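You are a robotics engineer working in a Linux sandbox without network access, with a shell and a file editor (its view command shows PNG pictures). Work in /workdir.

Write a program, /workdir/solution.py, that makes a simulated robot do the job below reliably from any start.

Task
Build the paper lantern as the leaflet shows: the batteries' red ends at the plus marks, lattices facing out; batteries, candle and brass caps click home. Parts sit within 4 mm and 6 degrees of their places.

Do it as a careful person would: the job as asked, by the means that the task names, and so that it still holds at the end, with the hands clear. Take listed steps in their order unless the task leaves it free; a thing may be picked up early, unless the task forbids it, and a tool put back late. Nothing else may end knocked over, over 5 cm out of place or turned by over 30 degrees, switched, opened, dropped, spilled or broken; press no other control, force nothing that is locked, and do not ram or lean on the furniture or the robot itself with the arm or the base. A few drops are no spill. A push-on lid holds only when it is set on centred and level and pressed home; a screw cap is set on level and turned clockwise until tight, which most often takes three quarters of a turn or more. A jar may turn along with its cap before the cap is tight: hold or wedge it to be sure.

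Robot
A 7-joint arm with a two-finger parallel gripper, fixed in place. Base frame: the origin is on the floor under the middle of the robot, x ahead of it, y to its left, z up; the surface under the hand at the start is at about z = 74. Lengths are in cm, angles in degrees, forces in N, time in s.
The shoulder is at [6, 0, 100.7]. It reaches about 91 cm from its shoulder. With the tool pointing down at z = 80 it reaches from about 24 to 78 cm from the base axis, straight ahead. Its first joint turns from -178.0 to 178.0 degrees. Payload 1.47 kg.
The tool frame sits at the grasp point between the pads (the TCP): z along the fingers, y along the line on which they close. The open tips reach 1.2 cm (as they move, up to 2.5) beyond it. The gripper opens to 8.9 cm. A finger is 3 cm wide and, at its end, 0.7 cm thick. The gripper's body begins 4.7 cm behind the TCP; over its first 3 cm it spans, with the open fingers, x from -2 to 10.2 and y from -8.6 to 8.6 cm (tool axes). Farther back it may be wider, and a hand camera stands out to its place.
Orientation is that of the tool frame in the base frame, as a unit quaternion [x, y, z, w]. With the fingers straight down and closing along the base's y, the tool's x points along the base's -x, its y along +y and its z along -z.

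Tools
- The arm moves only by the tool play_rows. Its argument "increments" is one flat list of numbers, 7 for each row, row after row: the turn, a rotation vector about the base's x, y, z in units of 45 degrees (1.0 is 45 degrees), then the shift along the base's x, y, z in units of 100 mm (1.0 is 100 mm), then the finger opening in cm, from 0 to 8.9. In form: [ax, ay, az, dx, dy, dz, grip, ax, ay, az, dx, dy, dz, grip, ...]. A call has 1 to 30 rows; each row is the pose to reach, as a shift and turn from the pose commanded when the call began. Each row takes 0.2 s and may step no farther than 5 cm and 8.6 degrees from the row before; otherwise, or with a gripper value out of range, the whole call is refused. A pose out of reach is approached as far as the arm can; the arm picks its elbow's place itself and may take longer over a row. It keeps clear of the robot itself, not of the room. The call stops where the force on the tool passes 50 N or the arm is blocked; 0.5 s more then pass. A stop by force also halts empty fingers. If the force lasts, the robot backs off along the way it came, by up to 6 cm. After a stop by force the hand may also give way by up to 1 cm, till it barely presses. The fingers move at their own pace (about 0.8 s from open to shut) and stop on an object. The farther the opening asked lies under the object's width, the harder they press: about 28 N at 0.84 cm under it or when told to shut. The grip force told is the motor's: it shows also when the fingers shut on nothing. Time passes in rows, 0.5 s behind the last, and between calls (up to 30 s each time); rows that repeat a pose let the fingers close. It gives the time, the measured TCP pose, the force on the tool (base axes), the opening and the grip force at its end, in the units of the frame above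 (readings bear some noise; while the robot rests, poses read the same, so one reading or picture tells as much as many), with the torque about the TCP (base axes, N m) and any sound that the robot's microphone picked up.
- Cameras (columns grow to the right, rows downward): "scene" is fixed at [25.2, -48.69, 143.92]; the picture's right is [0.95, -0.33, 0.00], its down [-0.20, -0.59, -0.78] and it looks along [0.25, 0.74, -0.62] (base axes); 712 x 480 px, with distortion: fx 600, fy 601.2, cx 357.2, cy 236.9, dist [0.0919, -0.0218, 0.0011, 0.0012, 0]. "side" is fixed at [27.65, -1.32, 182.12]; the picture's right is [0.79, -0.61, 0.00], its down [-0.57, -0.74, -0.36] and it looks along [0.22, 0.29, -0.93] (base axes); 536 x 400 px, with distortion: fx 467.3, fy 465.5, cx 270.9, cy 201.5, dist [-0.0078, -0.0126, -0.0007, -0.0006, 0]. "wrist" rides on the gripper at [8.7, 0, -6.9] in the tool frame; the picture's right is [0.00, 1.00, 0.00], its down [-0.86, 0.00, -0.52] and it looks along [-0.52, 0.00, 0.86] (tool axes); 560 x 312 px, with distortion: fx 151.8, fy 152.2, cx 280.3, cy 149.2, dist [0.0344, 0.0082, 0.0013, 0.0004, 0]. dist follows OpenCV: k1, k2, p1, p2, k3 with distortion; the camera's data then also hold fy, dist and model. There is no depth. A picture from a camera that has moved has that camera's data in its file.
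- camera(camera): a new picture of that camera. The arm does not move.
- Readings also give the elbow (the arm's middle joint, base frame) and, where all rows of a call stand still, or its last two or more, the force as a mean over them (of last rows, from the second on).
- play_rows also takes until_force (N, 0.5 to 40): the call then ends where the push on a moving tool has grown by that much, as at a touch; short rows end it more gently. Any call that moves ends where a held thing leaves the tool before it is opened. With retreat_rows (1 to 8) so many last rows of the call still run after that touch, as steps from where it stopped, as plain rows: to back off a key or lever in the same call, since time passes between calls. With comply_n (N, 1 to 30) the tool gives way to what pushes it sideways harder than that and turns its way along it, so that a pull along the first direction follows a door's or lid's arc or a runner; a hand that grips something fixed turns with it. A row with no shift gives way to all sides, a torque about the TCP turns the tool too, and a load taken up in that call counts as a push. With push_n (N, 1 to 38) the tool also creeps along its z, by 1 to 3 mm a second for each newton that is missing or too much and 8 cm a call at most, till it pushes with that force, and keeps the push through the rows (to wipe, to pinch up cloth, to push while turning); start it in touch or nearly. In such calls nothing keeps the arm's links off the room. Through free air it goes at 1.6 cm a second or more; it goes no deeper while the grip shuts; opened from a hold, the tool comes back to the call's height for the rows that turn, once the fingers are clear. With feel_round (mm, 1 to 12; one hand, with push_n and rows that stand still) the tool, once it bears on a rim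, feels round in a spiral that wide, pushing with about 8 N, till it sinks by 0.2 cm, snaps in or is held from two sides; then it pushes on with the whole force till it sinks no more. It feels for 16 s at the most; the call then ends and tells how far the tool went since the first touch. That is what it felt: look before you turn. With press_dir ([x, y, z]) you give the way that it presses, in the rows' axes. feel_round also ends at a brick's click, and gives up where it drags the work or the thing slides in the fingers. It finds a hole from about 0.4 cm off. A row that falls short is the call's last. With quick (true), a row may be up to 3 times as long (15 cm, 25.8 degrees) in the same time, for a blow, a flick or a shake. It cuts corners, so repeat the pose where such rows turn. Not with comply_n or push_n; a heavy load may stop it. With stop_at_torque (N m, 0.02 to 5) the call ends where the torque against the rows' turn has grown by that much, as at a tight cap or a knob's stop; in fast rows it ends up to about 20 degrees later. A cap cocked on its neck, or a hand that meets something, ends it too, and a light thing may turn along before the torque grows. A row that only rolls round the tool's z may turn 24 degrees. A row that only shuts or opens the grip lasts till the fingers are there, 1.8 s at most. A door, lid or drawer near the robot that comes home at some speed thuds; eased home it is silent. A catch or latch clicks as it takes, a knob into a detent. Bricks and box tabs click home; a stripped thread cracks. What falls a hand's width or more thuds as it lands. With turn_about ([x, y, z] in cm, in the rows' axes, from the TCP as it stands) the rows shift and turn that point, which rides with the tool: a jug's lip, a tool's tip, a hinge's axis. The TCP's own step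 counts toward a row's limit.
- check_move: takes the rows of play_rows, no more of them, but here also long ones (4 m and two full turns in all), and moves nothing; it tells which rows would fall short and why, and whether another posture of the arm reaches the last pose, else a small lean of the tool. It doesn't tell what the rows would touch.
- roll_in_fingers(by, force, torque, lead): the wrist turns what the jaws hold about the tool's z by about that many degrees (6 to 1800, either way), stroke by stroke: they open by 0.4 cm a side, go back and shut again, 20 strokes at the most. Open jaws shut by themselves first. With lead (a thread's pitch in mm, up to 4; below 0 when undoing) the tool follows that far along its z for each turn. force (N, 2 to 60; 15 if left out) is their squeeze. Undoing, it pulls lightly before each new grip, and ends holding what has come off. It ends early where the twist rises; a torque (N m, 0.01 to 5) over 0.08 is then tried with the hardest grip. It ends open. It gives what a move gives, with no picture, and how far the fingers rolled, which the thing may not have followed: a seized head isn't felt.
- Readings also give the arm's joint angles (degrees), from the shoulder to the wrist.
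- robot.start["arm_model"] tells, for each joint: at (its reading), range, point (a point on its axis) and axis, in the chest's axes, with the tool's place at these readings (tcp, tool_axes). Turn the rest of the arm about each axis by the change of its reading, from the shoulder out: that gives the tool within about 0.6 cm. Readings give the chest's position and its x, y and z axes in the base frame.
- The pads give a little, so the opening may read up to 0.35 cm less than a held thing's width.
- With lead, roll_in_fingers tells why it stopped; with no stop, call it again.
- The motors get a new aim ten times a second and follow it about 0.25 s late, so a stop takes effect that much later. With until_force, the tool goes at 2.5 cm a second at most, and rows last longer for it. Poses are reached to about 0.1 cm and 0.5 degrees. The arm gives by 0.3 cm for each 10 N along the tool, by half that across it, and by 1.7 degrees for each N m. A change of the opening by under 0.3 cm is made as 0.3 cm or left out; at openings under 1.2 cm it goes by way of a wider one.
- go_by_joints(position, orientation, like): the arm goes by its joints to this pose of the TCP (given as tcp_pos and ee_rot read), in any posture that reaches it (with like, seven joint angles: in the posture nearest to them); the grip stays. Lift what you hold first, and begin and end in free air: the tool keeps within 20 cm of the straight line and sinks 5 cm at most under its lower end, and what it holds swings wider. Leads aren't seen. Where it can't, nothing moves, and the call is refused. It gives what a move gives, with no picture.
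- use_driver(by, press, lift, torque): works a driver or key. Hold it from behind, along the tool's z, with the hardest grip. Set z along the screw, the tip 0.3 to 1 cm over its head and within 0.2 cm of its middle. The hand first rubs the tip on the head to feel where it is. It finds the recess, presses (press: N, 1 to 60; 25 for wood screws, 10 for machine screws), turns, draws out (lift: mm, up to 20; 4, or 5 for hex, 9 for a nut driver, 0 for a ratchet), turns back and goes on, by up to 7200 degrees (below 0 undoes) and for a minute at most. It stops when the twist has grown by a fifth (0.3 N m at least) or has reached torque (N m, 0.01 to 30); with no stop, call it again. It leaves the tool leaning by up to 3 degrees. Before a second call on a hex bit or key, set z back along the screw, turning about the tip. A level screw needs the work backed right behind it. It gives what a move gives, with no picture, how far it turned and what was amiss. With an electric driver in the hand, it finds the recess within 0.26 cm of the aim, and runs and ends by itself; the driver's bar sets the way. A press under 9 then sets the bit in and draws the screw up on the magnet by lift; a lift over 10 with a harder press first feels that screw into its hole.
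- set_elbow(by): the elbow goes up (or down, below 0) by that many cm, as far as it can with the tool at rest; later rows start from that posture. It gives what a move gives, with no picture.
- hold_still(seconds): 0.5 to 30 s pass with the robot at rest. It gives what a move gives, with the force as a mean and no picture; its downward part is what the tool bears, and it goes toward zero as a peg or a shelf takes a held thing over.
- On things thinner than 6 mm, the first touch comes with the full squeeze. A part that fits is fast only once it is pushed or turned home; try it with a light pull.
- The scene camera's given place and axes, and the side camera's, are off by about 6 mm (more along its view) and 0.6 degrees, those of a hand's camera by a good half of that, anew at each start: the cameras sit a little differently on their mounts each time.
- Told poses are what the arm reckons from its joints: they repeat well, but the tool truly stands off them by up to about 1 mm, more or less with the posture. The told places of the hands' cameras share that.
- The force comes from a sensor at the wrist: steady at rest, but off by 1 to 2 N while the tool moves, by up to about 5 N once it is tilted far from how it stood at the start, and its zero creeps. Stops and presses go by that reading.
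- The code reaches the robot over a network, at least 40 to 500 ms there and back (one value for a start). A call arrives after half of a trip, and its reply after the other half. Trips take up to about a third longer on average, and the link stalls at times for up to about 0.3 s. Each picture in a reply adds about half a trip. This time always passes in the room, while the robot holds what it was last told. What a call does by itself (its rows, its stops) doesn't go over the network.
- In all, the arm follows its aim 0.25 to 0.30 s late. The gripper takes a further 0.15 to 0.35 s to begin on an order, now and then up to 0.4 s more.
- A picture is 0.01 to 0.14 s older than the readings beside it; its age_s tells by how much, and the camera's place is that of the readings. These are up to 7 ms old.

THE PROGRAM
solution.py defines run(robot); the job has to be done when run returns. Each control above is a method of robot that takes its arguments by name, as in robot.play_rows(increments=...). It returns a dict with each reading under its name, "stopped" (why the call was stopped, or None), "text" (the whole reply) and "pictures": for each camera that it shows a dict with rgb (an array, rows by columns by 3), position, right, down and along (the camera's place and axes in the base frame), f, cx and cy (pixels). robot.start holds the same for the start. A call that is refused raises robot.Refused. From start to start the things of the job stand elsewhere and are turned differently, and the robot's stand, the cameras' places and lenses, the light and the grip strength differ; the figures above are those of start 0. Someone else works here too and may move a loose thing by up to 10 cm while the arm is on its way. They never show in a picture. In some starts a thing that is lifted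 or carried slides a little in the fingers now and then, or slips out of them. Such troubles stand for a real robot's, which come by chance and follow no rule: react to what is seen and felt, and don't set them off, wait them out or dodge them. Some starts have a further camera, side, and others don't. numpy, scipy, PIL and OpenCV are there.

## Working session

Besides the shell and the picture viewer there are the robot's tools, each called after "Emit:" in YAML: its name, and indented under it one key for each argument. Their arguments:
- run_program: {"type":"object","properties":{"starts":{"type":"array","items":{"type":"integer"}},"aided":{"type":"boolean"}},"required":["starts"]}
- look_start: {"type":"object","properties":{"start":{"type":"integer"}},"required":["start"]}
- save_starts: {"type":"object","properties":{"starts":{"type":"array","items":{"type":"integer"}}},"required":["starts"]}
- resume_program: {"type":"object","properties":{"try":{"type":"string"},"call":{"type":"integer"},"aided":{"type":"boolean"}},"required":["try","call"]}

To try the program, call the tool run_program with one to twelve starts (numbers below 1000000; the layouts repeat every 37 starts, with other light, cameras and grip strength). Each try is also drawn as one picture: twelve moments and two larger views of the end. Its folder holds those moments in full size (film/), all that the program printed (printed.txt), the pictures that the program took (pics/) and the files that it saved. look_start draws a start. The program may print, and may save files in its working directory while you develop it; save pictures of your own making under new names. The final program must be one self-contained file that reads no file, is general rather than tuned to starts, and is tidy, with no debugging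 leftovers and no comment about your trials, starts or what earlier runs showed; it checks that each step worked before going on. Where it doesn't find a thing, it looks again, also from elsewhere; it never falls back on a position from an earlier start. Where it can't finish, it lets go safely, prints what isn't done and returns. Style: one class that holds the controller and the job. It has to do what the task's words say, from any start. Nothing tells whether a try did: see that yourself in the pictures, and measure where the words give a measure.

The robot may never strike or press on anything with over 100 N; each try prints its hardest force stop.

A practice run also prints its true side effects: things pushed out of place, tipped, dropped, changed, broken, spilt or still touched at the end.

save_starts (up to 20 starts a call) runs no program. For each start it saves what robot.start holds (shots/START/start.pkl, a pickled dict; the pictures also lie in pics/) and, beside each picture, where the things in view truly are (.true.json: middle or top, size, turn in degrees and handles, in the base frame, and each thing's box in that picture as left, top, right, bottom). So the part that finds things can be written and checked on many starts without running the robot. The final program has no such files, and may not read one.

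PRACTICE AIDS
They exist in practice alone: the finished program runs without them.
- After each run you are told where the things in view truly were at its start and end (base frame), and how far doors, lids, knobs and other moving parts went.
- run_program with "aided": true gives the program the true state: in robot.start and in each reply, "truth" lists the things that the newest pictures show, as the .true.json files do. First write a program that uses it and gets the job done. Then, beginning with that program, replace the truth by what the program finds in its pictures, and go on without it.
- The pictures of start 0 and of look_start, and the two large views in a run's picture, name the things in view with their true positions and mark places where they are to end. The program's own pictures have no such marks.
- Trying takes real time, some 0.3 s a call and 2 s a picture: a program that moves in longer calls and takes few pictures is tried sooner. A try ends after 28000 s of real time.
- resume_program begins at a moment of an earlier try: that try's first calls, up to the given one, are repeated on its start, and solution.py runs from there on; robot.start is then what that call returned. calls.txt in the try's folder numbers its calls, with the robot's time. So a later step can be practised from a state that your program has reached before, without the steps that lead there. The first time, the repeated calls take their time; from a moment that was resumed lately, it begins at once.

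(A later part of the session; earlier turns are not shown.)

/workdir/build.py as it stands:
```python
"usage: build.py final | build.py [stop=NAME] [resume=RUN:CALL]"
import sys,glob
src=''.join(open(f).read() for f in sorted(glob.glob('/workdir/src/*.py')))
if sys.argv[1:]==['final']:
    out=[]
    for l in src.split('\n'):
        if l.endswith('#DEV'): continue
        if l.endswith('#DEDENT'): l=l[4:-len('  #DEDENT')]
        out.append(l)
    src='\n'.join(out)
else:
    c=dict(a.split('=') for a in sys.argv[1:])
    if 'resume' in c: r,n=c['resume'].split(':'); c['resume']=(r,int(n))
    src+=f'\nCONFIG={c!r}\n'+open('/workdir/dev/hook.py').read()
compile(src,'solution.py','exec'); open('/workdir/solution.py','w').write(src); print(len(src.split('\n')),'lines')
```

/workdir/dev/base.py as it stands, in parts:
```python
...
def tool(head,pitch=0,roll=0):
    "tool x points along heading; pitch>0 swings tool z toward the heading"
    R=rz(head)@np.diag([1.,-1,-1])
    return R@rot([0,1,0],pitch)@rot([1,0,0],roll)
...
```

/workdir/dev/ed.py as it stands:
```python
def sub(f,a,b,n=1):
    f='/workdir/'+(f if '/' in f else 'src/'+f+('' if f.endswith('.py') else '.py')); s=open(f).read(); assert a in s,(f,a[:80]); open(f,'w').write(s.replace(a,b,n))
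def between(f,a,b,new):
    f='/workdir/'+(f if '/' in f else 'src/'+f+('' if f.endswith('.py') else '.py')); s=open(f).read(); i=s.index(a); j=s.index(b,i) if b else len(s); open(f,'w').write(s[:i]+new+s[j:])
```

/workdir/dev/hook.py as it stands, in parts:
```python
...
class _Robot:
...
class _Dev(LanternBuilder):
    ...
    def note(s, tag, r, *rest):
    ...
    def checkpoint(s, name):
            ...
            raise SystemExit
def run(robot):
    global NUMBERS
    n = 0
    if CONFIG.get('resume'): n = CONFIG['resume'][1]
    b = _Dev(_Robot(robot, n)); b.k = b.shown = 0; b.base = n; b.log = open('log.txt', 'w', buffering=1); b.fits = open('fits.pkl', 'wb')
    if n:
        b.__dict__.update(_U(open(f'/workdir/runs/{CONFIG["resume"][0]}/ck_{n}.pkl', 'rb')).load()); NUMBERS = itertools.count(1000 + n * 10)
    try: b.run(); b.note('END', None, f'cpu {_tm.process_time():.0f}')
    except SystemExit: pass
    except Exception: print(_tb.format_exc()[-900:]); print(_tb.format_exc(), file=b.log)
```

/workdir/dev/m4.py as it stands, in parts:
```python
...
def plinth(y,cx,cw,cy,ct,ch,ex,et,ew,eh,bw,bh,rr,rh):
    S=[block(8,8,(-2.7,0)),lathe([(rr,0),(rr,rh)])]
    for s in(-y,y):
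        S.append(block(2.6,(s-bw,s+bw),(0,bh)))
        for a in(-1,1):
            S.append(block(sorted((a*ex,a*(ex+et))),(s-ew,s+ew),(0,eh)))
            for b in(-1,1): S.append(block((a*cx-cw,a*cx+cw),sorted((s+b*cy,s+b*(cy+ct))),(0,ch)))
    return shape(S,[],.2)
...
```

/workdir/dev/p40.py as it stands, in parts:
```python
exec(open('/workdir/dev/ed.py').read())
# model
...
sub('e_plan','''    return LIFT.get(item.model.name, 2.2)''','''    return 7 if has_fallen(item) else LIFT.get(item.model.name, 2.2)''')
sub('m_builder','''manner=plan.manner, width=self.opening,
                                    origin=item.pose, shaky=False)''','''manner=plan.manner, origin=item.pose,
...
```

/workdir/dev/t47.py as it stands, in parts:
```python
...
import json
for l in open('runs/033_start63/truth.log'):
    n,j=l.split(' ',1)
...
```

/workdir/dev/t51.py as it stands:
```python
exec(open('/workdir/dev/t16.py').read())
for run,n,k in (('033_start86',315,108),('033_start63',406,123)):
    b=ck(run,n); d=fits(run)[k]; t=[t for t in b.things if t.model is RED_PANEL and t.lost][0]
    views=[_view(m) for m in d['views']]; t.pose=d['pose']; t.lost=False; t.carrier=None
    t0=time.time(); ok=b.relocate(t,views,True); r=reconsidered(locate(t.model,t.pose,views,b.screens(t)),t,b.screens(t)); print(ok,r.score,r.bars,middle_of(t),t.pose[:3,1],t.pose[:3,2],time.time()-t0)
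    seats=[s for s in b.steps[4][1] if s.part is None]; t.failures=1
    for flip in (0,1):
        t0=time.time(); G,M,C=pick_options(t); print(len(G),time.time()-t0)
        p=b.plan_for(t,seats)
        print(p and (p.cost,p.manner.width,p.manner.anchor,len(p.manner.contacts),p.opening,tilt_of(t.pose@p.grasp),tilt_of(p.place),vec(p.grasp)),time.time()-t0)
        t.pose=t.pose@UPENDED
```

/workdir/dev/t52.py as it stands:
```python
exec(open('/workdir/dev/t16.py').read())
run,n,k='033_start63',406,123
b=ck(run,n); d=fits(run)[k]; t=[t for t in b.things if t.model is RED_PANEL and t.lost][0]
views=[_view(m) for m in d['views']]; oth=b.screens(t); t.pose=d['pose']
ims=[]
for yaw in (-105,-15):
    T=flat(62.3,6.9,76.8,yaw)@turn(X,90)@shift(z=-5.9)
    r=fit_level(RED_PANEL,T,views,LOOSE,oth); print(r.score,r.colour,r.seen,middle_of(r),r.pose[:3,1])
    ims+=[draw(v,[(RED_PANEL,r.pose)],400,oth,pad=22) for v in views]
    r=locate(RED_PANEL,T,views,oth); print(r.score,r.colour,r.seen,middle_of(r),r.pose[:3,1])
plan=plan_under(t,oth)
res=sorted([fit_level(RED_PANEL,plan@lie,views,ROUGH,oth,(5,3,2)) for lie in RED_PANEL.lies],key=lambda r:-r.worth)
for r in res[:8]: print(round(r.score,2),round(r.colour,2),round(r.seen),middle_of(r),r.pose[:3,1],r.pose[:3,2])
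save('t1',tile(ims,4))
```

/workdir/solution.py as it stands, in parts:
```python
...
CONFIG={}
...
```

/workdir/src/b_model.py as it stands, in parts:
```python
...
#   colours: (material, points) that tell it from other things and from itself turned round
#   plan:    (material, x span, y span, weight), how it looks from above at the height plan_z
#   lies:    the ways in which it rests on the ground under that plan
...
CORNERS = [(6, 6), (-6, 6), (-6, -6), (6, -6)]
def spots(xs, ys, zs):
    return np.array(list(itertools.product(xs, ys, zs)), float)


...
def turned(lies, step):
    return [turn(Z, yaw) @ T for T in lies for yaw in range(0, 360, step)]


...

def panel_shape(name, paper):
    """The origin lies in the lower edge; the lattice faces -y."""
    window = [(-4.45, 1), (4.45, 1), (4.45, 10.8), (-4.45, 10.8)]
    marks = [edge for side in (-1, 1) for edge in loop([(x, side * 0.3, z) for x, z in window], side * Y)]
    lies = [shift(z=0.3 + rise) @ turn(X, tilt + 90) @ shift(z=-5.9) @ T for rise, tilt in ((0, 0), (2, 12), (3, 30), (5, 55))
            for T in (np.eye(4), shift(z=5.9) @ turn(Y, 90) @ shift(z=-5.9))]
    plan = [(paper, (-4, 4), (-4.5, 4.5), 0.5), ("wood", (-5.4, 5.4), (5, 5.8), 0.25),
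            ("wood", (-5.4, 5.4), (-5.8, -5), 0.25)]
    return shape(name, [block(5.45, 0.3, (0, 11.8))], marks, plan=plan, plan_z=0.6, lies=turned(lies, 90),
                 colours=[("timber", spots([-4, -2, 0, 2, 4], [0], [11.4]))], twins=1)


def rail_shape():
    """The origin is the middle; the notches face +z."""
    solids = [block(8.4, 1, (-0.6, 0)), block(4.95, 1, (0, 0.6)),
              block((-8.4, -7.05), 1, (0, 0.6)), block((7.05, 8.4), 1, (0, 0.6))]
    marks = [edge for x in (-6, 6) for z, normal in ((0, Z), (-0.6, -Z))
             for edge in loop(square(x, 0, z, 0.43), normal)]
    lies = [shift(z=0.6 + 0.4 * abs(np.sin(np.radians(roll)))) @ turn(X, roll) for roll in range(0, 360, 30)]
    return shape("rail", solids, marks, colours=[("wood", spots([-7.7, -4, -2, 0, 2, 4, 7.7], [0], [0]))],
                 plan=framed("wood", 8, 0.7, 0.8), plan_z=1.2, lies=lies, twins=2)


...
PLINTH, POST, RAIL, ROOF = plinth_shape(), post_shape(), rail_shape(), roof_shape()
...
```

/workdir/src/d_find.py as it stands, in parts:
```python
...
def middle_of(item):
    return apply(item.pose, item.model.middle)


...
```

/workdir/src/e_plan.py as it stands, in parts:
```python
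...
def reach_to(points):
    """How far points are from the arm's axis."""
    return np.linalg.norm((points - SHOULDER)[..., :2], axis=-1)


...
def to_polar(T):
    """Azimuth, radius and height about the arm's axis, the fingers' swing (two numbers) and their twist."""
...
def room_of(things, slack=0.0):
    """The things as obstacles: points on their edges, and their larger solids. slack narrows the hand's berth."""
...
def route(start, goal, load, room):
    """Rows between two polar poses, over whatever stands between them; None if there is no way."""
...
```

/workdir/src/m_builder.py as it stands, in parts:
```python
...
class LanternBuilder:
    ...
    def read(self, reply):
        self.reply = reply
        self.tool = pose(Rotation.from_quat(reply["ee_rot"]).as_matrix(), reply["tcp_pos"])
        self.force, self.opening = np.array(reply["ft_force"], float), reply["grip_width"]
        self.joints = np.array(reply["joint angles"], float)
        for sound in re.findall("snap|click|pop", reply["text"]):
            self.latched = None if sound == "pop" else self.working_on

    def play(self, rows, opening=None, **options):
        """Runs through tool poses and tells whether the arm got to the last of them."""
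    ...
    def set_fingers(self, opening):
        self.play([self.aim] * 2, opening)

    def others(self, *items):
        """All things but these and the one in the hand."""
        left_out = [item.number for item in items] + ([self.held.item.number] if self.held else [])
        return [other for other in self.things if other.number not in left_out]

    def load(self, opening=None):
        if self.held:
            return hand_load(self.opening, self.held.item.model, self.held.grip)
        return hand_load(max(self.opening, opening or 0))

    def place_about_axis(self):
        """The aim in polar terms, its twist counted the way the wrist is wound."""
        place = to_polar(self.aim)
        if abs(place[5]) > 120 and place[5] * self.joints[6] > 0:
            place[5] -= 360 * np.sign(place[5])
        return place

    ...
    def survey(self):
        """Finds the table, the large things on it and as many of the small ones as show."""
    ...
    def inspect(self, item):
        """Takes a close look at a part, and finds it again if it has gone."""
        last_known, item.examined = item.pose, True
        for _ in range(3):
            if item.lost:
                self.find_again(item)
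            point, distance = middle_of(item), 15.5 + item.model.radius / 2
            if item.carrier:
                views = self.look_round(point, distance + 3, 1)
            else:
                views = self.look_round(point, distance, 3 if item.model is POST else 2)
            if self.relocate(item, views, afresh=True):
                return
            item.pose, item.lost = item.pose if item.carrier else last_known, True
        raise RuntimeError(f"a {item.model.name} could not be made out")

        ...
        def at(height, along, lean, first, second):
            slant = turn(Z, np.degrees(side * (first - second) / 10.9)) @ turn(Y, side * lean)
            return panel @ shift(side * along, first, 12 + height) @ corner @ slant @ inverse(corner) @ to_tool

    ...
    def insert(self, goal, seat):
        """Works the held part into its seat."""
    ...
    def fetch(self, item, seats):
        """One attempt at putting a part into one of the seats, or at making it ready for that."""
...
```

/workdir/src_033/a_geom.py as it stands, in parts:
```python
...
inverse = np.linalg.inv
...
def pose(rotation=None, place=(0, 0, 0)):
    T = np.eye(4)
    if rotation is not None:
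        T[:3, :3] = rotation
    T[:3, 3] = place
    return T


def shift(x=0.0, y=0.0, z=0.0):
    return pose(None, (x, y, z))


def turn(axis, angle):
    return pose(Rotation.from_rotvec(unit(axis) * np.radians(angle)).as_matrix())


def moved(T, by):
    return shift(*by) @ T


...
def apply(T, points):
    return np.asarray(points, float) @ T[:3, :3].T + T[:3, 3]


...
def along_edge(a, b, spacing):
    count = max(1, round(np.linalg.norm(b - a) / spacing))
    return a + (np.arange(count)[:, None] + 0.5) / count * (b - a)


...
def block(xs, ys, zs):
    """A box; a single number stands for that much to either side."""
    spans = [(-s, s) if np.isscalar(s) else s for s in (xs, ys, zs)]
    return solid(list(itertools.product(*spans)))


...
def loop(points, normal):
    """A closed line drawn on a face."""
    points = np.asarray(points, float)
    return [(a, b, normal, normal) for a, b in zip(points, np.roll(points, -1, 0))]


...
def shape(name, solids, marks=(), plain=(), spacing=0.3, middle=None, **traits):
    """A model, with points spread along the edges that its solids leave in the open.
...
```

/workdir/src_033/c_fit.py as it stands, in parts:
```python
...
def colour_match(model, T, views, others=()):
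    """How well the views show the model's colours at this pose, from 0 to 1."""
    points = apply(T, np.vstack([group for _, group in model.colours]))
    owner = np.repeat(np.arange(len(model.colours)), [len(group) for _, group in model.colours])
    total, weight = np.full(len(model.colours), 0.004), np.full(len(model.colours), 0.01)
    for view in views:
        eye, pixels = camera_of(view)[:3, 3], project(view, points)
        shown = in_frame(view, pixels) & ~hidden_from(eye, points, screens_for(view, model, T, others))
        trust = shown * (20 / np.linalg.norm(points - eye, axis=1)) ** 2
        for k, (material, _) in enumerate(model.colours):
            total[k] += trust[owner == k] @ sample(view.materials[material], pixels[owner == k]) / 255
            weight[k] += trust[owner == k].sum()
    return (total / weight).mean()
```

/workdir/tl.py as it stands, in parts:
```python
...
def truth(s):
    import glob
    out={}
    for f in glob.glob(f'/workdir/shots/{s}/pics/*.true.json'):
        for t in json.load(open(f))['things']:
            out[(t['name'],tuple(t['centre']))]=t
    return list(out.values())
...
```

View /workdir/v/t1.png

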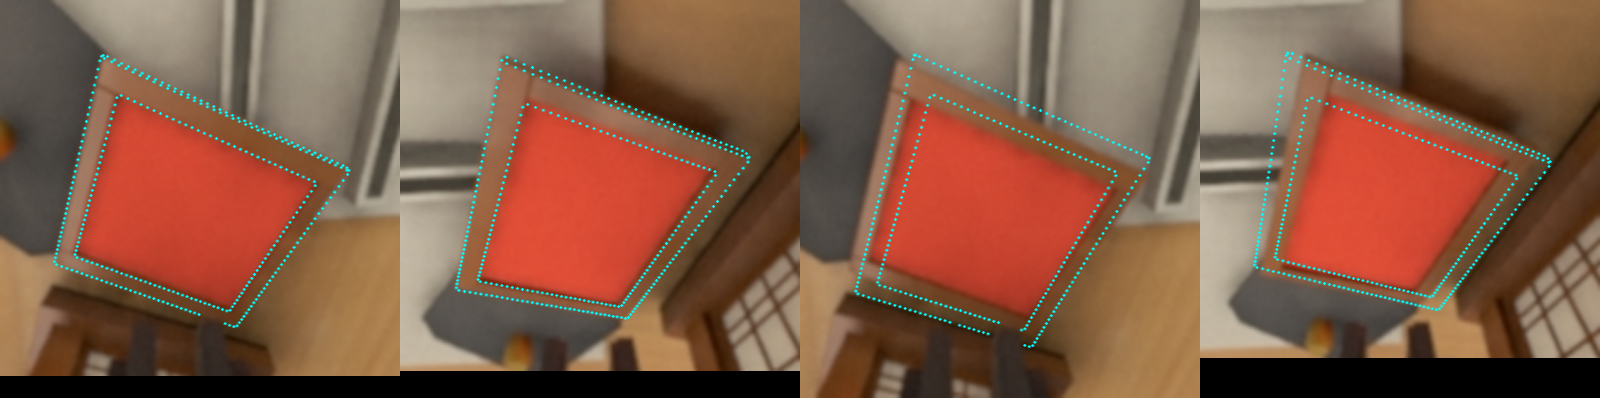

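```bash
cd /workdir && cat > dev/p41.py <<'E'
exec(open('/workdir/dev/ed.py').read())
between('b_model','def panel_shape','def rail_shape','''def panel_shape(name, paper):
    """The origin lies in the lower edge; the lattice faces -y."""
    def border(inset, y=0.0):
        return loop([(a * (5.45 - inset), y, 5.9 + b * (5.9 - inset)) for a, b in np.sign(CORNERS)], np.sign(y) * Y)
    lies = [shift(z=0.3 + rise) @ turn(X, 90 + tilt) @ turn(Y, spin) @ shift(z=-5.9)
            for rise, tilt in ((0, 0), (2, 12), (3, 30), (5, 55)) for spin in (0, 90)]
    plan = [(paper, (-4, 4), (-4.5, 4.5), 0.5), ("wood", (-5.4, 5.4), (5, 5.8), 0.25),
            ("wood", (-5.4, 5.4), (-5.8, -5), 0.25)]
    face = [(material, np.vstack([along_edge(a, b, 1.3) for a, b, _, _ in border(inset)]))
            for material, inset in ((paper, 1.35), ("timber", 0.5))]
    return shape(name, [block(5.45, 0.3, (0, 11.8))], border(1, -0.3) + border(1, 0.3), plan=plan, plan_z=1.5,
                 lies=turned(lies, 90), colours=[("timber", spots([-4, -2, 0, 2, 4], [0], [11.4]))], face=face, twins=1)


''')
sub('b_model','''#   plan:    (material''','''#   face:    the same for a flat thing that has fallen over
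#   plan:    (material''')
sub('c_fit','''    points = apply(T, np.vstack([group for _, group in model.colours]))
    owner = np.repeat(np.arange(len(model.colours)), [len(group) for _, group in model.colours])
    total, weight = np.full(len(model.colours), 0.004), np.full(len(model.colours), 0.01)''','''    colours = model.face if model in PANELS and abs(T[2, 1]) > 0.3 else model.colours
    points = apply(T, np.vstack([group for _, group in colours]))
    owner = np.repeat(np.arange(len(colours)), [len(group) for _, group in colours])
    total, weight = np.full(len(colours), 0.004), np.full(len(colours), 0.01)''')
sub('c_fit','in enumerate(model.colours):','in enumerate(colours):')
E
python dev/p41.py; python dev/t52.py;  python dev/t51.py
```

```text
0.5418788189291623 0.9358662136119713 1528.5476080310134 [62.27  6.78 76.77] [-0.06 -0.12  0.99]
0.543577389110589 0.9358744689025212 1528.2412061229538 [62.27  6.78 76.76] [-0.06 -0.12  0.99]
0.23168849935375196 0.7059652458642397 1460.974954740268 [62.54  6.73 77.15] [-0.01 -0.03  1.  ]
0.5109315903874514 0.8723094825611493 1505.9423448812304 [62.58  6.22 76.73] [-0.05 -0.1   0.99]
0.54 0.86 1624 [62.59  6.25 77.04] [ 0.01 -0.12  0.99] [-0.25 -0.96 -0.12]
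0.51 0.86 1394 [62.63  6.21 77.09] [ 0.06 -0.11  0.99] [0.26 0.96 0.09]
0.34 0.84 1442 [62.64  6.14 77.35] [0.02 0.06 1.  ] [ 0.24  0.97 -0.07]
0.33 0.88 1390 [62.38  6.23 76.93] [-0.21  0.03  0.98] [-0.25 -0.97 -0.03]
0.31 0.77 1366 [62.47  6.61 77.23] [0.11 0.04 0.99] [ 0.95 -0.28 -0.09]
0.29 0.8 1436 [62.78  6.58 77.35] [-0.18  0.04  0.98] [-0.95  0.26 -0.19]
0.27 0.87 1036 [62.81  6.39 75.66] [-0.01 -0.03  1.  ] [ 0.97 -0.26 -0.  ]
0.27 0.87 1036 [62.81  6.39 75.66] [-0.01 -0.03  1.  ] [ 0.97 -0.26 -0.  ]
True 0.6296660068682983 [np.float64(0.002), np.float64(0.002)] [32.98 58.85 75.54] [ 0.19 -0.14  0.97] [-0.82  0.52  0.24] 2.7092125415802
514 0.22342920303344727
(np.float64(8.496903263930477), np.float64(1.8418869699264868), array([ 1.49,  0.  , 11.47]), 58, np.float64(2.5418869699264866), np.float64(45.18660753390834), np.float64(35.00004857514487), array([   1.85,    1.17,   12.82,    6.  , -159.07,   45.61])) 0.7360951900482178
0 0.12399840354919434
None 0.7132515907287598
True 0.5168413443198573 [np.float64(0.003), np.float64(0.003)] [62.57  6.24 77.03] [ 0.   -0.12  0.99] [0.26 0.96 0.12] 2.702324867248535
654 0.15837645530700684
(np.float64(8.600145400980642), np.float64(2.3855752193730786), array([ 3.5 ,  0.  , 11.22]), 85, np.float64(4.185575219373079), np.float64(42.88496984666284), np.float64(42.27351539113117), array([   3.75,    1.15,   12.17,    7.46, -155.75,   56.69])) 0.686286211013794
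194 0.13171005249023438
None 1.2003793716430664
```

```bash
cd /workdir && python - <<'E'
exec(open('/workdir/dev/ed.py').read())
sub('m_builder','3 if item.model is POST else 2)','3 if item.model in (POST, *PANELS) else 2)')
sub('dev/hook.py','def run(robot):','''class _Drop(_Dev):
    "practice: lets panels fall on their way"
    def mount(s, plan):
        item = s.held.item
        if getattr(item, 'drops', 0):
            item.drops -= 1; item.haunts.insert(0, (s.plinth.pose @ plan.seat.pose, None))
            goal = moved(s.plinth.pose @ plan.goal @ inverse(s.held.grip), plan.rise * Z)
            rows = route(s.place_about_axis(), to_polar(goal), s.load(), room_of(s.others()))
            ok = [k for k, T in enumerate(rows) if np.linalg.norm((T - s.plinth.pose)[:2, 3]) > 11] or [0]
            k = int(s.rng.choice(ok)); s.play(rows[:k + 1]); s.set_fingers(3); s.note('dropping', None, k, len(rows), s.tool[:3, 3])
            item.pose, item.lost, s.held = s.tool @ s.held.grip, True, None
            raise RuntimeError('dropped on purpose')
        return _Dev.mount(s, plan)
    def build(s):
        if s.plinth is None: s.survey()
        s.rng = np.random.default_rng(int(abs(s.plinth.pose[0, 3]) * 1000)); steps = s.steps
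        s.steps = steps[2:3]; _Dev.build(s); s.steps = steps
        for name, seats in steps[3:5]:
            for item in sorted([t for t in s.things if t.model is seats[0].model], key=lambda t: -reach_to(middle_of(t))):
                item.__dict__.setdefault('drops', 1 + (s.rng.random() < .4))
                while item.carrier is not s.plinth and item.failures < 4:
                    s.checkpoint(name)
                    try: s.fetch(item, [seat for seat in seats if seat.part is None])
                    except RuntimeError as e:
                        s.note('trouble', None, e)
                        if s.held: raise
                        if 'no way to take' in str(e) or 'not found' in str(e): item.failures += 1
                s.note('result', None, name, item.carrier is s.plinth)
def run(robot):''')
sub('dev/hook.py','b = _Dev(_Robot(robot, n))',"b = (_Drop if CONFIG.get('drop') else _Dev)(_Robot(robot, n))")
E
python build.py drop=1
```

```text
2398 lines
```

Emit:
run_program:
  starts: [83,84,85,86,87,88]
  aided: true

```text
start 83: the program ran to its end; ended at 941 s after 497 calls; force stops 0; side effects: none; picture: runs/034_start83/film.png
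truly, at the start (base frame, cm): lantern plinth middle [35.4, 23.3, 76.0], turned 129.0 degrees; grooved post middle [62.1, 20.3, 83.0], turned -44.0 degrees; grooved post middle [66.8, 15.8, 83.0], turned -44.0 degrees; grooved post middle [71.5, 11.3, 83.0], turned -44.0 degrees; grooved post middle [76.2, 6.8, 83.0], turned -44.0 degrees; cream lattice panel middle [15.2, 58.0, 80.7], turned -43.0 degrees; red lattice panel middle [25.7, 48.1, 80.7], turned -43.0 degrees; cream lattice panel middle [20.0, 63.1, 80.7], turned -43.0 degrees; red lattice panel middle [30.5, 53.2, 80.7], turned -43.0 degrees; top rail middle [45.9, 5.9, 75.4], turned 152.0 degrees; top rail middle [54.6, 6.2, 75.4], turned -44.0 degrees; top rail middle [58.0, 9.9, 75.4], turned -44.0 degrees; top rail middle [61.5, 13.5, 75.4], turned -44.0 degrees; lantern roof middle [21.1, 37.2, 77.1], turned 138.0 degrees; lantern battery middle [79.9, -5.6, 74.7], turned -147.0 degrees; lantern battery middle [66.0, -3.8, 75.9], turned -44.0 degrees
truly, at the end (base frame, cm): lantern plinth middle [35.4, 23.3, 76.0], turned 129.0 degrees; grooved post middle [36.4, 31.8, 83.0], turned -141.0 degrees; grooved post middle [43.8, 22.4, 83.0], turned 129.0 degrees; grooved post middle [34.4, 14.9, 83.0], turned 39.0 degrees; grooved post middle [27.0, 24.3, 83.0], turned -52.0 degrees; cream lattice panel middle [14.9, 57.6, 80.7], turned -43.0 degrees; red lattice panel middle [48.6, 34.5, 79.4], turned 73.0 degrees; cream lattice panel middle [19.6, 62.6, 80.7], turned -43.0 degrees; red lattice panel middle [30.5, 53.1, 80.7], turned -43.0 degrees; top rail middle [45.9, 5.9, 75.4], turned 152.0 degrees; top rail middle [54.6, 6.2, 75.4], turned -44.0 degrees; top rail middle [58.0, 9.9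, 75.4], turned -44.0 degrees; top rail middle [61.5, 13.5, 75.4], turned -44.0 degrees; lantern roof middle [21.1, 37.2, 77.1], turned 138.0 degrees; lantern battery middle [79.9, -5.6, 74.7], turned -147.0 degrees; lantern battery middle [66.0, -3.8, 75.9], turned -44.0 degrees
106 227s MISHAP dropped on purpose
227 448s MISHAP dropped on purpose
342 654s MISHAP dropped on purpose
361 682s MISHAP dropped on purpose
394 755s SHORT None
396 757s SHORT None
Not done: batteries, candle, cream panels, red panels, lower rails, upper rails, brass caps, roof

start 84: the program ran to its end; ended at 478 s after 215 calls; force stops 0; side effects: none; picture: runs/034_start84/film.png
truly, at the start (base frame, cm): lantern plinth middle [47.4, -0.9, 76.0], turned 179.0 degrees; grooved post middle [53.0, -18.8, 83.0], turned -88.0 degrees; grooved post middle [53.2, -25.3, 83.0], turned -88.0 degrees; grooved post middle [53.4, -31.8, 83.0], turned -88.0 degrees; grooved post middle [53.6, -38.3, 83.0], turned -88.0 degrees; cream lattice panel middle [45.7, 37.2, 80.7], turned -80.0 degrees; red lattice panel middle [48.2, 23.0, 80.7], turned -80.0 degrees; cream lattice panel middle [52.6, 38.4, 80.7], turned -80.0 degrees; red lattice panel middle [55.1, 24.3, 80.7], turned -80.0 degrees; top rail middle [32.7, -23.8, 75.4], turned -88.0 degrees; top rail middle [37.5, -25.5, 75.4], turned 84.0 degrees; top rail middle [42.7, -23.5, 75.4], turned -88.0 degrees; top rail middle [47.7, -23.3, 75.4], turned -88.0 degrees; lantern roof middle [36.3, 17.0, 77.1], turned 45.0 degrees; lantern battery middle [48.7, -34.6, 75.5], turned -176.0 degrees; lantern battery middle [36.5, -44.2, 75.3], turned 94.0 degrees
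truly, at the end (base frame, cm): lantern plinth middle [47.4, -0.9, 76.0], turned 179.0 degrees; grooved post middle [53.8, 4.8, 83.1], turned 179.0 degrees; grooved post middle [53.3, -7.0, 83.0], turned 89.0 degrees; grooved post middle [41.3, -6.7, 83.0], turned -1.0 degrees; grooved post middle [41.5, 5.2, 83.0], turned -89.0 degrees; cream lattice panel middle [45.3, 37.2, 80.7], turned -80.0 degrees; red lattice panel middle [48.2, 23.0, 80.7], turned -80.0 degrees; cream lattice panel middle [49.5, 9.5, 79.3], turned 63.0 degrees; red lattice panel middle [55.5, 24.3, 80.7], turned -80.0 degrees; top rail middle [32.7, -23.8, 75.4], turned -88.0 degrees; top rail middle [37.5, -25.5, 75.4], turned 84.0 degrees; top rail middle [42.7, -23.5, 75.4], turned -88.0 degrees; top rail middle [47.7, -23.3, 75.4], turned -88.0 degrees; lantern roof middle [36.3, 17.0, 77.1], turned 45.0 degrees; lantern battery middle [48.7, -34.6, 75.5], turned -176.0 degrees; lantern battery middle [36.5, -44.2, 75.3], turned 94.0 degrees
109 259s MISHAP dropped on purpose
212 476s MISHAP dropped on purpose
Not done: batteries, candle, cream panels, red panels, lower rails, upper rails, brass caps, roof
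213 478s END cpu 55

start 85: the program ran to its end; ended at 839 s after 405 calls; force stops 0; side effects: none; picture: runs/034_start85/film.png
truly, at the start (base frame, cm): lantern plinth middle [50.1, 4.2, 76.0], turned 44.0 degrees; grooved post middle [52.0, -15.0, 83.0], turned -90.0 degrees; grooved post middle [52.0, -21.5, 83.0], turned -90.0 degrees; grooved post middle [52.0, -28.0, 83.0], turned -90.0 degrees; grooved post middle [52.0, -34.5, 83.0], turned -90.0 degrees; cream lattice panel middle [44.1, 44.2, 80.7], turned -89.0 degrees; red lattice panel middle [44.3, 29.8, 80.7], turned -89.0 degrees; cream lattice panel middle [51.1, 44.3, 80.7], turned -89.0 degrees; red lattice panel middle [51.3, 29.9, 80.7], turned -89.0 degrees; top rail middle [28.8, -22.2, 75.2], turned 87.0 degrees; top rail middle [36.6, -19.3, 75.4], turned -90.0 degrees; top rail middle [41.6, -19.3, 75.4], turned -90.0 degrees; top rail middle [46.6, -19.3, 75.4], turned -90.0 degrees; lantern roof middle [34.1, 23.0, 77.1], turned 92.0 degrees; lantern battery middle [31.0, -10.1, 75.5], turned -166.0 degrees; lantern battery middle [37.3, -40.2, 74.7], turned 176.0 degrees
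truly, at the end (base frame, cm): lantern plinth middle [50.1, 4.2, 76.0], turned 44.0 degrees; grooved post middle [58.6, 4.2, 83.0], turned 134.0 degrees; grooved post middle [50.2, 12.7, 83.0], turned -136.0 degrees; grooved post middle [50.0, -4.2, 83.0], turned 44.0 degrees; grooved post middle [41.6, 4.3, 83.0], turned -46.0 degrees; cream lattice panel middle [43.7, 44.1, 80.7], turned -89.0 degrees; red lattice panel middle [44.7, 29.8, 80.7], turned -89.0 degrees; cream lattice panel middle [51.9, 43.9, 81.5], turned -91.0 degrees; red lattice panel middle [57.8, 13.2, 76.1], turned -23.0 degrees; top rail middle [28.8, -22.2, 75.2], turned 87.0 degrees; top rail middle [36.6, -19.3, 75.4], turned -90.0 degrees; top rail middle [41.6, -19.3, 75.4], turned -90.0 degrees; top rail middle [46.6, -19.3, 75.4], turned -90.0 degrees; lantern roof middle [34.1, 23.0, 77.1], turned 92.0 degrees; lantern battery middle [31.0, -10.1, 75.5], turned -166.0 degrees; lantern battery middle [37.3, -40.2, 74.7], turned 176.0 degrees
113 244s MISHAP dropped on purpose
128 270s MISHAP dropped on purpose
163 346s MISHAP dropped on purpose
277 576s MISHAP dropped on purpose
305 647s MISHAP dropped on purpose
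Not done: batteries, candle, cream panels, red panels, lower rails, upper rails, brass caps, roof
401 839s END cpu 119

start 86: the program ran to its end; ended at 345 s after 154 calls; force stops 0; side effects: none; picture: runs/034_start86/film.png
truly, at the start (base frame, cm): lantern plinth middle [41.6, 38.1, 76.0], turned -157.0 degrees; grooved post middle [60.8, 30.0, 83.0], turned -45.0 degrees; grooved post middle [65.4, 25.5, 83.0], turned -45.0 degrees; grooved post middle [70.0, 20.9, 83.0], turned -45.0 degrees; grooved post middle [74.7, 16.3, 83.0], turned -45.0 degrees; cream lattice panel middle [9.0, 70.0, 80.7], turned -37.0 degrees; red lattice panel middle [20.5, 61.4, 80.7], turned -37.0 degrees; cream lattice panel middle [13.1, 75.6, 80.7], turned -37.0 degrees; red lattice panel middle [24.7, 67.1, 80.7], turned -37.0 degrees; top rail middle [49.5, 12.5, 75.4], turned -45.0 degrees; top rail middle [53.0, 16.1, 75.4], turned -45.0 degrees; top rail middle [56.5, 19.6, 75.4], turned -45.0 degrees; top rail middle [60.1, 23.2, 75.4], turned -45.0 degrees; lantern roof middle [17.4, 47.6, 77.1], turned -135.0 degrees; lantern battery middle [48.9, 4.7, 74.7], turned 141.0 degrees; lantern battery middle [71.6, 7.7, 75.5], turned -123.0 degrees
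truly, at the end (base frame, cm): lantern plinth middle [41.6, 38.1, 76.0], turned -157.0 degrees; grooved post middle [44.8, 46.0, 83.0], turned -157.0 degrees; grooved post middle [49.5, 34.9, 83.0], turned 114.0 degrees; grooved post middle [33.8, 41.3, 83.0], turned -67.0 degrees; grooved post middle [38.4, 30.3, 83.0], turned 23.0 degrees; cream lattice panel middle [9.0, 70.0, 80.7], turned -37.0 degrees; red lattice panel middle [20.5, 61.4, 80.7], turned -37.0 degrees; cream lattice panel middle [38.8, 51.4, 75.8], turned -146.0 degrees; red lattice panel middle [24.7, 67.1, 80.7], turned -37.0 degrees; top rail middle [49.5, 12.5, 75.4], turned -45.0 degrees; top rail middle [53.0, 16.1, 75.4], turned -45.0 degrees; top rail middle [56.5, 19.6, 75.4], turned -45.0 degrees; top rail middle [60.1, 23.2, 75.4], turned -45.0 degrees; lantern roof middle [17.4, 47.6, 77.1], turned -135.0 degrees; lantern battery middle [48.9, 4.7, 74.7], turned 141.0 degrees; lantern battery middle [71.6, 7.7, 75.5], turned -123.0 degrees
118 263s MISHAP dropped on purpose
Stopped: there is no way for the hand
Not done: batteries, candle, cream panels, red panels, lower rails, upper rails, brass caps, roof
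154 344s END cpu 51

start 87: the program ran to its end; ended at 229 s after 110 calls; force stops 0; side effects: none; picture: runs/034_start87/film.png
truly, at the start (base frame, cm): lantern plinth middle [43.2, 41.2, 76.0], turned -58.0 degrees; grooved post middle [61.2, 31.0, 83.0], turned -50.0 degrees; grooved post middle [65.4, 26.1, 83.0], turned -50.0 degrees; grooved post middle [69.6, 21.1, 83.0], turned -50.0 degrees; grooved post middle [73.8, 16.1, 83.0], turned -50.0 degrees; cream lattice panel middle [14.6, 67.9, 80.7], turned -48.0 degrees; red lattice panel middle [24.2, 57.2, 80.7], turned -48.0 degrees; cream lattice panel middle [19.9, 72.6, 80.7], turned -48.0 degrees; red lattice panel middle [29.4, 61.8, 80.7], turned -48.0 degrees; top rail middle [48.4, 14.6, 75.4], turned -50.0 degrees; top rail middle [52.2, 17.8, 75.4], turned -50.0 degrees; top rail middle [56.0, 21.1, 75.4], turned -50.0 degrees; top rail middle [59.8, 24.3, 75.4], turned -50.0 degrees; lantern roof middle [13.1, 48.5, 77.1], turned -84.0 degrees; lantern battery middle [53.0, 2.9, 75.1], turned -120.0 degrees; lantern battery middle [69.7, 5.7, 74.7], turned -136.0 degrees
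truly, at the end (base frame, cm): lantern plinth middle [43.2, 41.2, 76.0], turned -58.0 degrees; grooved post middle [45.1, 49.4, 83.0], turned -147.0 degrees; grooved post middle [51.5, 39.3, 83.0], turned 123.0 degrees; grooved post middle [34.9, 43.0, 83.0], turned -57.0 degrees; grooved post middle [41.4, 32.9, 83.0], turned 33.0 degrees; cream lattice panel middle [15.2, 68.3, 80.7], turned -48.0 degrees; red lattice panel middle [24.2, 57.2, 80.7], turned -48.0 degrees; cream lattice panel middle [3.5, 73.0, 75.8], turned -102.0 degrees; red lattice panel middle [29.4, 61.8, 80.7], turned -48.0 degrees; top rail middle [48.4, 14.6, 75.4], turned -50.0 degrees; top rail middle [52.2, 17.8, 75.4], turned -50.0 degrees; top rail middle [56.0, 21.1, 75.4], turned -50.0 degrees; top rail middle [59.8, 24.3, 75.4], turned -50.0 degrees; lantern roof middle [13.1, 48.5, 77.1], turned -84.0 degrees; lantern battery middle [53.0, 2.9, 75.1], turned -120.0 degrees; lantern battery middle [69.7, 5.7, 74.7], turned -136.0 degrees
109 226s MISHAP dropped on purpose
Not done: batteries, candle, cream panels, red panels, lower rails, upper rails, brass caps, roof
110 229s END cpu 33

start 88: the program ran to its end; ended at 762 s after 307 calls; force stops 0; side effects: none; picture: runs/034_start88/film.png
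truly, at the start (base frame, cm): lantern plinth middle [47.8, 4.5, 76.0], turned -111.0 degrees; grooved post middle [50.7, -13.8, 83.0], turned -83.0 degrees; grooved post middle [51.5, -20.2, 83.0], turned -83.0 degrees; grooved post middle [52.3, -26.7, 83.0], turned -83.0 degrees; grooved post middle [53.1, -33.1, 83.0], turned -83.0 degrees; cream lattice panel middle [46.3, 43.7, 80.7], turned -90.0 degrees; red lattice panel middle [46.3, 29.3, 80.7], turned -90.0 degrees; cream lattice panel middle [53.3, 43.7, 80.7], turned -90.0 degrees; red lattice panel middle [53.3, 29.3, 80.7], turned -90.0 degrees; top rail middle [31.0, -20.5, 75.4], turned -83.0 degrees; top rail middle [36.0, -19.9, 75.4], turned -83.0 degrees; top rail middle [40.9, -19.3, 75.4], turned -83.0 degrees; top rail middle [45.9, -18.7, 75.4], turned -83.0 degrees; lantern roof middle [32.7, 24.1, 77.1], turned -10.0 degrees; lantern battery middle [26.2, -36.3, 74.7], turned 60.0 degrees; lantern battery middle [45.6, -42.2, 74.7], turned 28.0 degrees
truly, at the end (base frame, cm): lantern plinth middle [47.8, 4.5, 76.0], turned -111.0 degrees; grooved post middle [55.6, 8.0, 83.0], turned 159.0 degrees; grooved post middle [51.2, -3.2, 83.0], turned 69.0 degrees; grooved post middle [40.1, 1.2, 83.0], turned -21.0 degrees; grooved post middle [44.4, 12.3, 83.0], turned -112.0 degrees; cream lattice panel middle [47.3, 38.4, 82.5], turned -108.0 degrees; red lattice panel middle [45.6, 36.5, 80.1], turned 1.0 degrees; cream lattice panel middle [48.9, 17.9, 77.0], turned 44.0 degrees; red lattice panel middle [53.6, 29.3, 80.7], turned -90.0 degrees; top rail middle [31.0, -20.5, 75.4], turned -83.0 degrees; top rail middle [36.0, -19.9, 75.4], turned -83.0 degrees; top rail middle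 [40.9, -19.3, 75.4], turned -83.0 degrees; top rail middle [45.9, -18.7, 75.4], turned -83.0 degrees; lantern roof middle [32.7, 24.1, 77.1], turned -10.0 degrees; lantern battery middle [26.2, -36.3, 74.7], turned 60.0 degrees; lantern battery middle [45.5, -42.0, 74.7], turned 28.0 degrees
74 170s MISHAP a post slipped out of the fingers
74 170s TROUBLE a post slipped out of the fingers
151 342s MISHAP dropped on purpose
265 605s MISHAP dropped on purpose
281 686s MISHAP dropped on purpose
Not done: batteries, candle, cream panels, red panels, lower rails, upper rails, brass caps, roof
305 761s END cpu 172
```

```bash
cd /workdir && for s in 83 84 85; do echo == $s; awk '/--- cream/{f=1} f' runs/034_start$s/log.txt | grep -v " hold \| corner\| lowered\| plinth #\|MISHAP\|---\| refit " | cut -c1-175 | sed 's/np.float64//g' | head -42; done; grep -h "Error" runs/034*/log.txt
```

```text
== 83
97 210s plan cream panel ('cream panels', 0) cost 1.3 open 2.4 gap 0.60 tilt 1/0 [  0.     0.     9.77   0.   180.     0.  ]
106 227s dropping 0 34 [19.92 62.96 92.01]
106 227s trouble dropped on purpose
110 234s haunt #52 cream panel s0.53 c1.00 n1257 at[19.08 62.28 80.66] err[-0.52 -0.32 -0.04] yaw-0 t8 1.45
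158 313s trouble a cream panel was not found again
164 334s haunt #53 cream panel s0.48 c1.00 n1316 at[19.15 62.2  80.73] err[-0.45 -0.4   0.03] yaw-1 t8 1.46
214 415s trouble a cream panel was not found again
214 415s result cream panels False
217 428s plan cream panel ('cream panels', 0) cost 1.2 open 1.8 gap 0.60 tilt 0/0 [  0.     0.     9.77   0.   180.     0.  ]
227 448s dropping 2 36 [15.12 57.94 99.07]
227 448s trouble dropped on purpose
232 458s haunt #57 cream panel s0.47 c1.00 n1201 at[14.54 57.28 80.7 ] err[-0.36 -0.42 -0.  ] yaw-1 t5 1.02
275 531s trouble a cream panel was not found again
280 547s haunt #58 cream panel s0.54 c1.00 n854 at[14.61 57.27 80.69] err[-0.29 -0.43 -0.01] yaw-1 t5 1.02
330 627s trouble a cream panel was not found again
330 627s result cream panels False
333 640s plan red panel ('red panels', 1) cost 1.1 open 2.4 gap 0.60 tilt 0/0 [  0.     0.     9.77 180.    -0.     0.  ]
342 654s dropping 4 20 [ 30.29  53.18 103.28]
342 654s trouble dropped on purpose
344 657s trouble there is no way for the hand
346 659s trouble there is no way for the hand
348 660s trouble there is no way for the hand
350 662s trouble there is no way for the hand
350 662s result red panels False
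352 664s plan red panel ('red panels', 1) cost 1.1 open 1.8 gap 0.60 tilt 0/0 [  0.     0.     9.77 180.    -0.     0.  ]
361 682s dropping 8 20 [ 33.07  38.79 103.22]
361 682s trouble dropped on purpose
394 755s SHORT None [1.8 1.6] [  2.1  54.5 137.2 140.5 -45.6  69.7  36.8]
396 757s SHORT None [4.4 1.6] [  6.6  55.5 139.3 133.8 -44.7  77.4  37.3]
396 757s trouble the arm did not get where it was sent
442 846s trouble a red panel was not found again
488 933s trouble a red panel was not found again
488 933s result red panels False
489 940s END cpu 140
== 84
100 239s plan cream panel ('cream panels', 0) cost 0.9 open 2.4 gap 0.60 tilt 0/0 [  0.     0.     9.77   0.   180.     0.  ]
109 259s dropping 11 22 [ 52.96  20.17 103.31]
109 259s trouble dropped on purpose
154 345s trouble a cream panel was not found again
200 444s trouble a cream panel was not found again
200 444s result cream panels False
202 454s plan cream panel ('cream panels', 0) cost 0.9 open 2.4 gap 0.60 tilt 0/0 [  0.     0.     9.77   0.   180.     0.  ]
212 476s dropping 7 30 [ 45.57  37.14 118.31]
212 476s trouble dropped on purpose
212 476s trouble there is no way for the hand
212 476s trouble there is no way for the hand
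212 476s trouble there is no way for the hand
212 476s trouble there is no way for the hand
212 476s result cream panels False
212 476s trouble there is no way for the hand
212 476s trouble there is no way for the hand
212 476s trouble there is no way for the hand
212 476s trouble there is no way for the hand
212 476s result red panels False
212 476s trouble there is no way for the hand
212 476s trouble there is no way for the hand
212 476s trouble there is no way for the hand
212 476s trouble there is no way for the hand
212 476s result red panels False
213 478s END cpu 55
== 85
104 228s plan cream panel ('cream panels', 1) cost 1.0 open 2.4 gap 0.60 tilt 0/0 [  0.     0.     9.77   0.   180.     0.  ]
113 244s dropping 4 19 [ 51.11  44.21 103.3 ]
113 244s trouble dropped on purpose
117 252s haunt #52 cream panel s0.59 c0.92 n1133 at[51.05 44.37 80.74] err[-0.05 -0.03  0.04] yaw0 t0 0.12
119 255s plan cream panel ('cream panels', 1) cost 1.0 open 2.4 gap 0.60 tilt 1/0 [  0.     0.     9.77   0.   180.     0.  ]
128 270s dropping 4 19 [ 51.06  44.28 103.29]
128 270s trouble dropped on purpose
132 278s haunt #56 cream panel s0.30 c0.46 n1129 at[51.63 44.38 80.72] err[-0.27  0.48 -0.78] yaw1 t13 0.58
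134 284s trouble there is no way for the hand
138 292s haunt #57 cream panel s0.31 c0.49 n1126 at[51.63 44.34 80.71] err[-0.27  0.44 -0.79] yaw1 t13 0.57
140 298s trouble there is no way for the hand
144 305s haunt #58 cream panel s0.25 c0.60 n1221 at[52.2  44.36 80.74] err[ 0.3   0.46 -0.76] yaw16 t13 2.54
146 311s trouble there is no way for the hand
150 318s haunt #59 cream panel s0.31 c0.51 n1136 at[51.67 44.4  80.73] err[-0.23  0.5  -0.77] yaw0 t13 0.67
152 324s trouble there is no way for the hand
152 324s result cream panels False
154 326s plan cream panel ('cream panels', 1) cost 0.9 open 1.3 gap 0.60 tilt 0/0 [  0.     0.     9.77   0.   180.     0.  ]
163 346s dropping 4 21 [ 44.1   44.1  106.32]
163 346s trouble dropped on purpose
167 356s haunt #63 cream panel s0.63 c0.68 n958 at[43.43 44.08 80.7 ] err[-0.27 -0.02  0.  ] yaw-0 t4 0.8
212 438s trouble a cream panel was not found again
217 456s haunt #64 cream panel s0.59 c0.86 n1047 at[43.53 44.07 80.7 ] err[-0.17 -0.03 -0.  ] yaw-0 t4 0.81
266 552s trouble a cream panel was not found again
266 552s result cream panels False
268 558s plan red panel ('red panels', 1) cost 1.4 open 2.4 gap 0.60 tilt 0/0 [  0.     0.     9.77 180.    -0.     0.  ]
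277 576s dropping 7 17 [ 51.71  18.82 103.33]
277 576s trouble dropped on purpose
281 584s found #68 red panel s0.52 c0.99 n1244 at[57.66 13.3  76.14] err[-0.14  0.1   0.04] yaw0 t77
287 600s locate #69 red panel s0.55 c0.95 n2026 at[57.73 13.33 76.13] err[-0.07  0.13  0.03] yaw0 t77 [(0.001), (0.002), (0.004)] new 0.60 alone 
287 600s trouble there is no way to take a red panel
293 616s locate #70 red panel s0.52 c0.99 n2157 at[57.74 13.25 76.16] err[-0.06  0.05  0.06] yaw-0 t77 [(0.002), (0.001), (0.0)] new 0.49 alone 0
293 616s trouble there is no way to take a red panel
293 616s result red panels False
295 624s plan red panel ('red panels', 1) cost 1.5 open 2.4 gap 0.60 tilt 0/0 [  0.     0.     9.77 180.    -0.     0.  ]
305 647s dropping 2 17 [44.21 29.81 99.53]
305 647s trouble dropped on purpose
309 655s haunt #74 red panel s0.58 c0.47 n1111 at[44.76 29.9  80.71] err[0.06 0.1  0.01] yaw-1 t4 0.78
352 738s trouble a red panel was not found again
356 751s haunt #75 red panel s0.52 c1.00 n1359 at[45.17 29.86 80.69] err[ 0.47  0.06 -0.01] yaw-0 t4 1.03
400 835s trouble a red panel was not found again
400 835s result red panels False
401 839s END cpu 119
```

```bash
cd /workdir && for s in 86 87 88; do echo == $s; awk '/--- cream/{f=1} f' runs/034_start$s/log.txt | grep -v " hold \| corner\| lowered\| plinth #\|MISHAP\|---\| refit " | cut -c1-175 | sed 's/np.float64//g' | uniq -f2 | head -36; done; cat > dev/drops.py <<'E'
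"drops.py RUN: true pose of each dropped panel and what came of it"
import sys,glob,json,re,numpy as np
for d in sorted(glob.glob(f'/workdir/runs/{sys.argv[1]}_*')):
    T=[(int(l.split(' ',1)[0]),json.loads(l.split(' ',1)[1])) for l in open(d+'/truth.log')]
    L=open(d+'/log.txt').read().split('\n')
    for i,l in enumerate(L):
        if ' dropping ' in l:
            n=int(l.split()[0]); at=np.array(l[l.index('[')+1:-1].split(),float)
            name=[x for x in L[:i] if ' plan ' in x][-1].split()[3]
            before={tuple(x[1]) for m,t in T if m<n for x in t if name in x[0]}
            new=[x[1:] for m,t in T if n<m<n+40 for x in t if name in x[0] and tuple(x[1]) not in before]
            nxt=[x for x in L[i+1:] if ' dropping ' in x or ' result ' in x or 'END' in x][:1]
            tr=[x.split(' trouble ')[1][:34] for x in L[i+3:L.index(nxt[0]) if nxt else None] if ' trouble ' in x]
            print(d[-3:],n,name,at.round().astype(int),new[:1],'OK' if nxt and ('dropping' in nxt[0] or 'True' in nxt[0]) else 'FAIL',len(tr),sorted(set(tr)))
E
python dev/drops.py 034
```

```text
== 86
99 225s plan cream panel None cost 4.1 open 2.4 gap 0.60 tilt 30/30 [  -0.02    0.      9.77   -0.   -150.     -0.  ]
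116 258s squared #54 cream panel s0.85 c0.95 n279 at[37.98 55.99 82.84] err[ 0.08 -0.11 -0.06] yaw-0 t0 [-0.    0.   -0.    0.02  0.03 -0.12]
116 258s replan ('cream panels', 0) cost 0.1 tilt 0 [39.26 43.6  86.6 ]
118 263s dropping 10 22 [ 38.82  51.14 104.81]
118 263s trouble dropped on purpose
122 272s haunt #55 cream panel s0.25 c1.00 n881 at[39.82 43.84 82.7 ] err[ 1.02 -7.56  6.9 ] yaw-11 t77 0.59
125 280s resync 0.14 0.3
127 281s haunt #56 cream panel s0.27 c0.31 n1219 at[38.37 55.59 79.9 ] err[-0.43  4.19  4.1 ] yaw-3 t77 0.67
134 308s resync 0.14 0.6
146 322s found #57 cream panel s0.65 c0.60 n1090 at[38.81 51.39 75.86] err[ 0.01 -0.01  0.06] yaw1 t77
154 344s locate #58 cream panel s0.53 c0.55 n2258 at[38.96 51.4  75.85] err[ 0.16 -0.    0.05] yaw0 t77 [(0.073), (0.076), (0.098)] new 0.63 alon
154 344s trouble there is no way for the hand
154 344s result cream panels False
154 344s trouble there is no way for the hand
154 344s result cream panels False
154 344s trouble there is no way for the hand
154 344s result red panels False
154 344s trouble there is no way for the hand
154 344s result red panels False
154 344s END cpu 51
== 87
100 209s plan cream panel ('cream panels', 0) cost 3.6 open 2.4 gap 0.60 tilt 14/15 [  -0.01    0.      9.77   -0.   -165.     -0.  ]
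109 226s dropping 9 20 [ 19.34  66.4  103.41]
109 226s trouble dropped on purpose
109 226s trouble there is no way for the hand
109 226s result cream panels False
109 226s trouble there is no way for the hand
109 226s result cream panels False
109 226s trouble there is no way for the hand
109 226s result red panels False
109 226s trouble there is no way for the hand
109 226s result red panels False
110 229s END cpu 33
== 88
142 324s plan cream panel ('cream panels', 0) cost 1.1 open 2.4 gap 0.60 tilt 0/0 [  0.     0.     9.77   0.   180.     0.  ]
151 342s dropping 8 20 [ 52.73  29.27 103.22]
151 342s trouble dropped on purpose
155 352s found #61 cream panel s0.61 c0.66 n715 at[48.96 17.74 76.76] err[ 0.06 -0.16 -0.24] yaw1 t90
162 373s locate #62 cream panel s0.58 c0.54 n1871 at[48.86 17.87 76.93] err[-0.04 -0.03 -0.07] yaw1 t90 [(0.002), (0.027), (0.002)] new 0.52 alon
206 469s trouble a cream panel was not found again
253 575s result cream panels False
256 586s plan cream panel ('cream panels', 0) cost 1.1 open 2.4 gap 0.60 tilt 0/0 [  0.     0.     9.77   0.   180.     0.  ]
265 605s dropping 4 22 [ 46.23  43.73 106.29]
265 605s trouble dropped on purpose
265 605s trouble there is no way for the hand
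265 605s result cream panels False
267 610s trouble there is no way to take a red panel
269 635s result red panels False
271 663s plan red panel ('red panels', 0) cost 1.7 open 2.4 gap 0.60 tilt 5/0 [  0.     0.     9.77 180.    -0.     0.  ]
281 686s dropping 6 20 [ 46.41  26.24 106.31]
281 686s trouble dropped on purpose
286 698s haunt #71 red panel s0.28 c0.50 n1244 at[44.73 29.37 80.6 ] err[-0.87 -7.13  0.5 ] yaw-1 t90 1.11
304 743s found #72 red panel s0.66 c0.91 n203 at[49.02 39.5  73.95] err[ 3.42  3.   -6.15] yaw0 t90
304 743s trouble there is no way for the hand
304 743s result red panels False
305 761s END cpu 172
t83 106 cream [20 63 92] [[[19.6, 62.6, 80.7], -43.0, 8]] FAIL 2 ['a cream panel was not found again']
t83 227 cream [15 58 99] [[[14.9, 57.7, 80.7], -43.0, 5]] FAIL 2 ['a cream panel was not found again']
t83 342 red [ 30  53 103] [[[30.5, 53.1, 80.7], -43.0, 0]] FAIL 4 ['there is no way for the hand']
t83 361 red [ 33  39 103] [[[48.6, 34.5, 79.4], 73.0, 90]] FAIL 3 ['a red panel was not found again', 'the arm did not get where it was s']
t84 109 cream [ 53  20 103] [[[49.5, 9.5, 79.3], 63.0, 127]] FAIL 2 ['a cream panel was not found again']
t84 212 cream [ 46  37 118] [] FAIL 4 ['there is no way for the hand']
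t85 113 cream [ 51  44 103] [[[51.1, 44.4, 80.7], -90.0, 0]] OK 0 []
t85 128 cream [ 51  44 103] [[[51.9, 43.9, 81.5], -91.0, 13]] FAIL 4 ['there is no way for the hand']
t85 163 cream [ 44  44 106] [[[43.7, 44.1, 80.7], -89.0, 4]] FAIL 2 ['a cream panel was not found again']
t85 277 red [ 52  19 103] [[[57.8, 13.2, 76.1], -23.0, 77]] FAIL 2 ['there is no way to take a red pane']
t85 305 red [ 44  30 100] [[[44.7, 29.8, 80.7], -89.0, 4]] FAIL 2 ['a red panel was not found again']
t86 118 cream [ 39  51 105] [[[38.8, 51.4, 75.8], -146.0, 77]] FAIL 4 ['there is no way for the hand']
t87 109 cream [ 19  66 103] [] FAIL 4 ['there is no way for the hand']
t88 151 cream [ 53  29 103] [[[48.9, 17.9, 77.0], 44.0, 90]] FAIL 2 ['a cream panel was not found again']
t88 265 cream [ 46  44 106] [[[47.3, 38.4, 82.5], -108.0, 65]] FAIL 4 ['there is no way for the hand']
t88 281 red [ 46  26 106] [[[45.6, 36.5, 80.1], 1.0, 90]] FAIL 4 ['there is no way for the hand']
```

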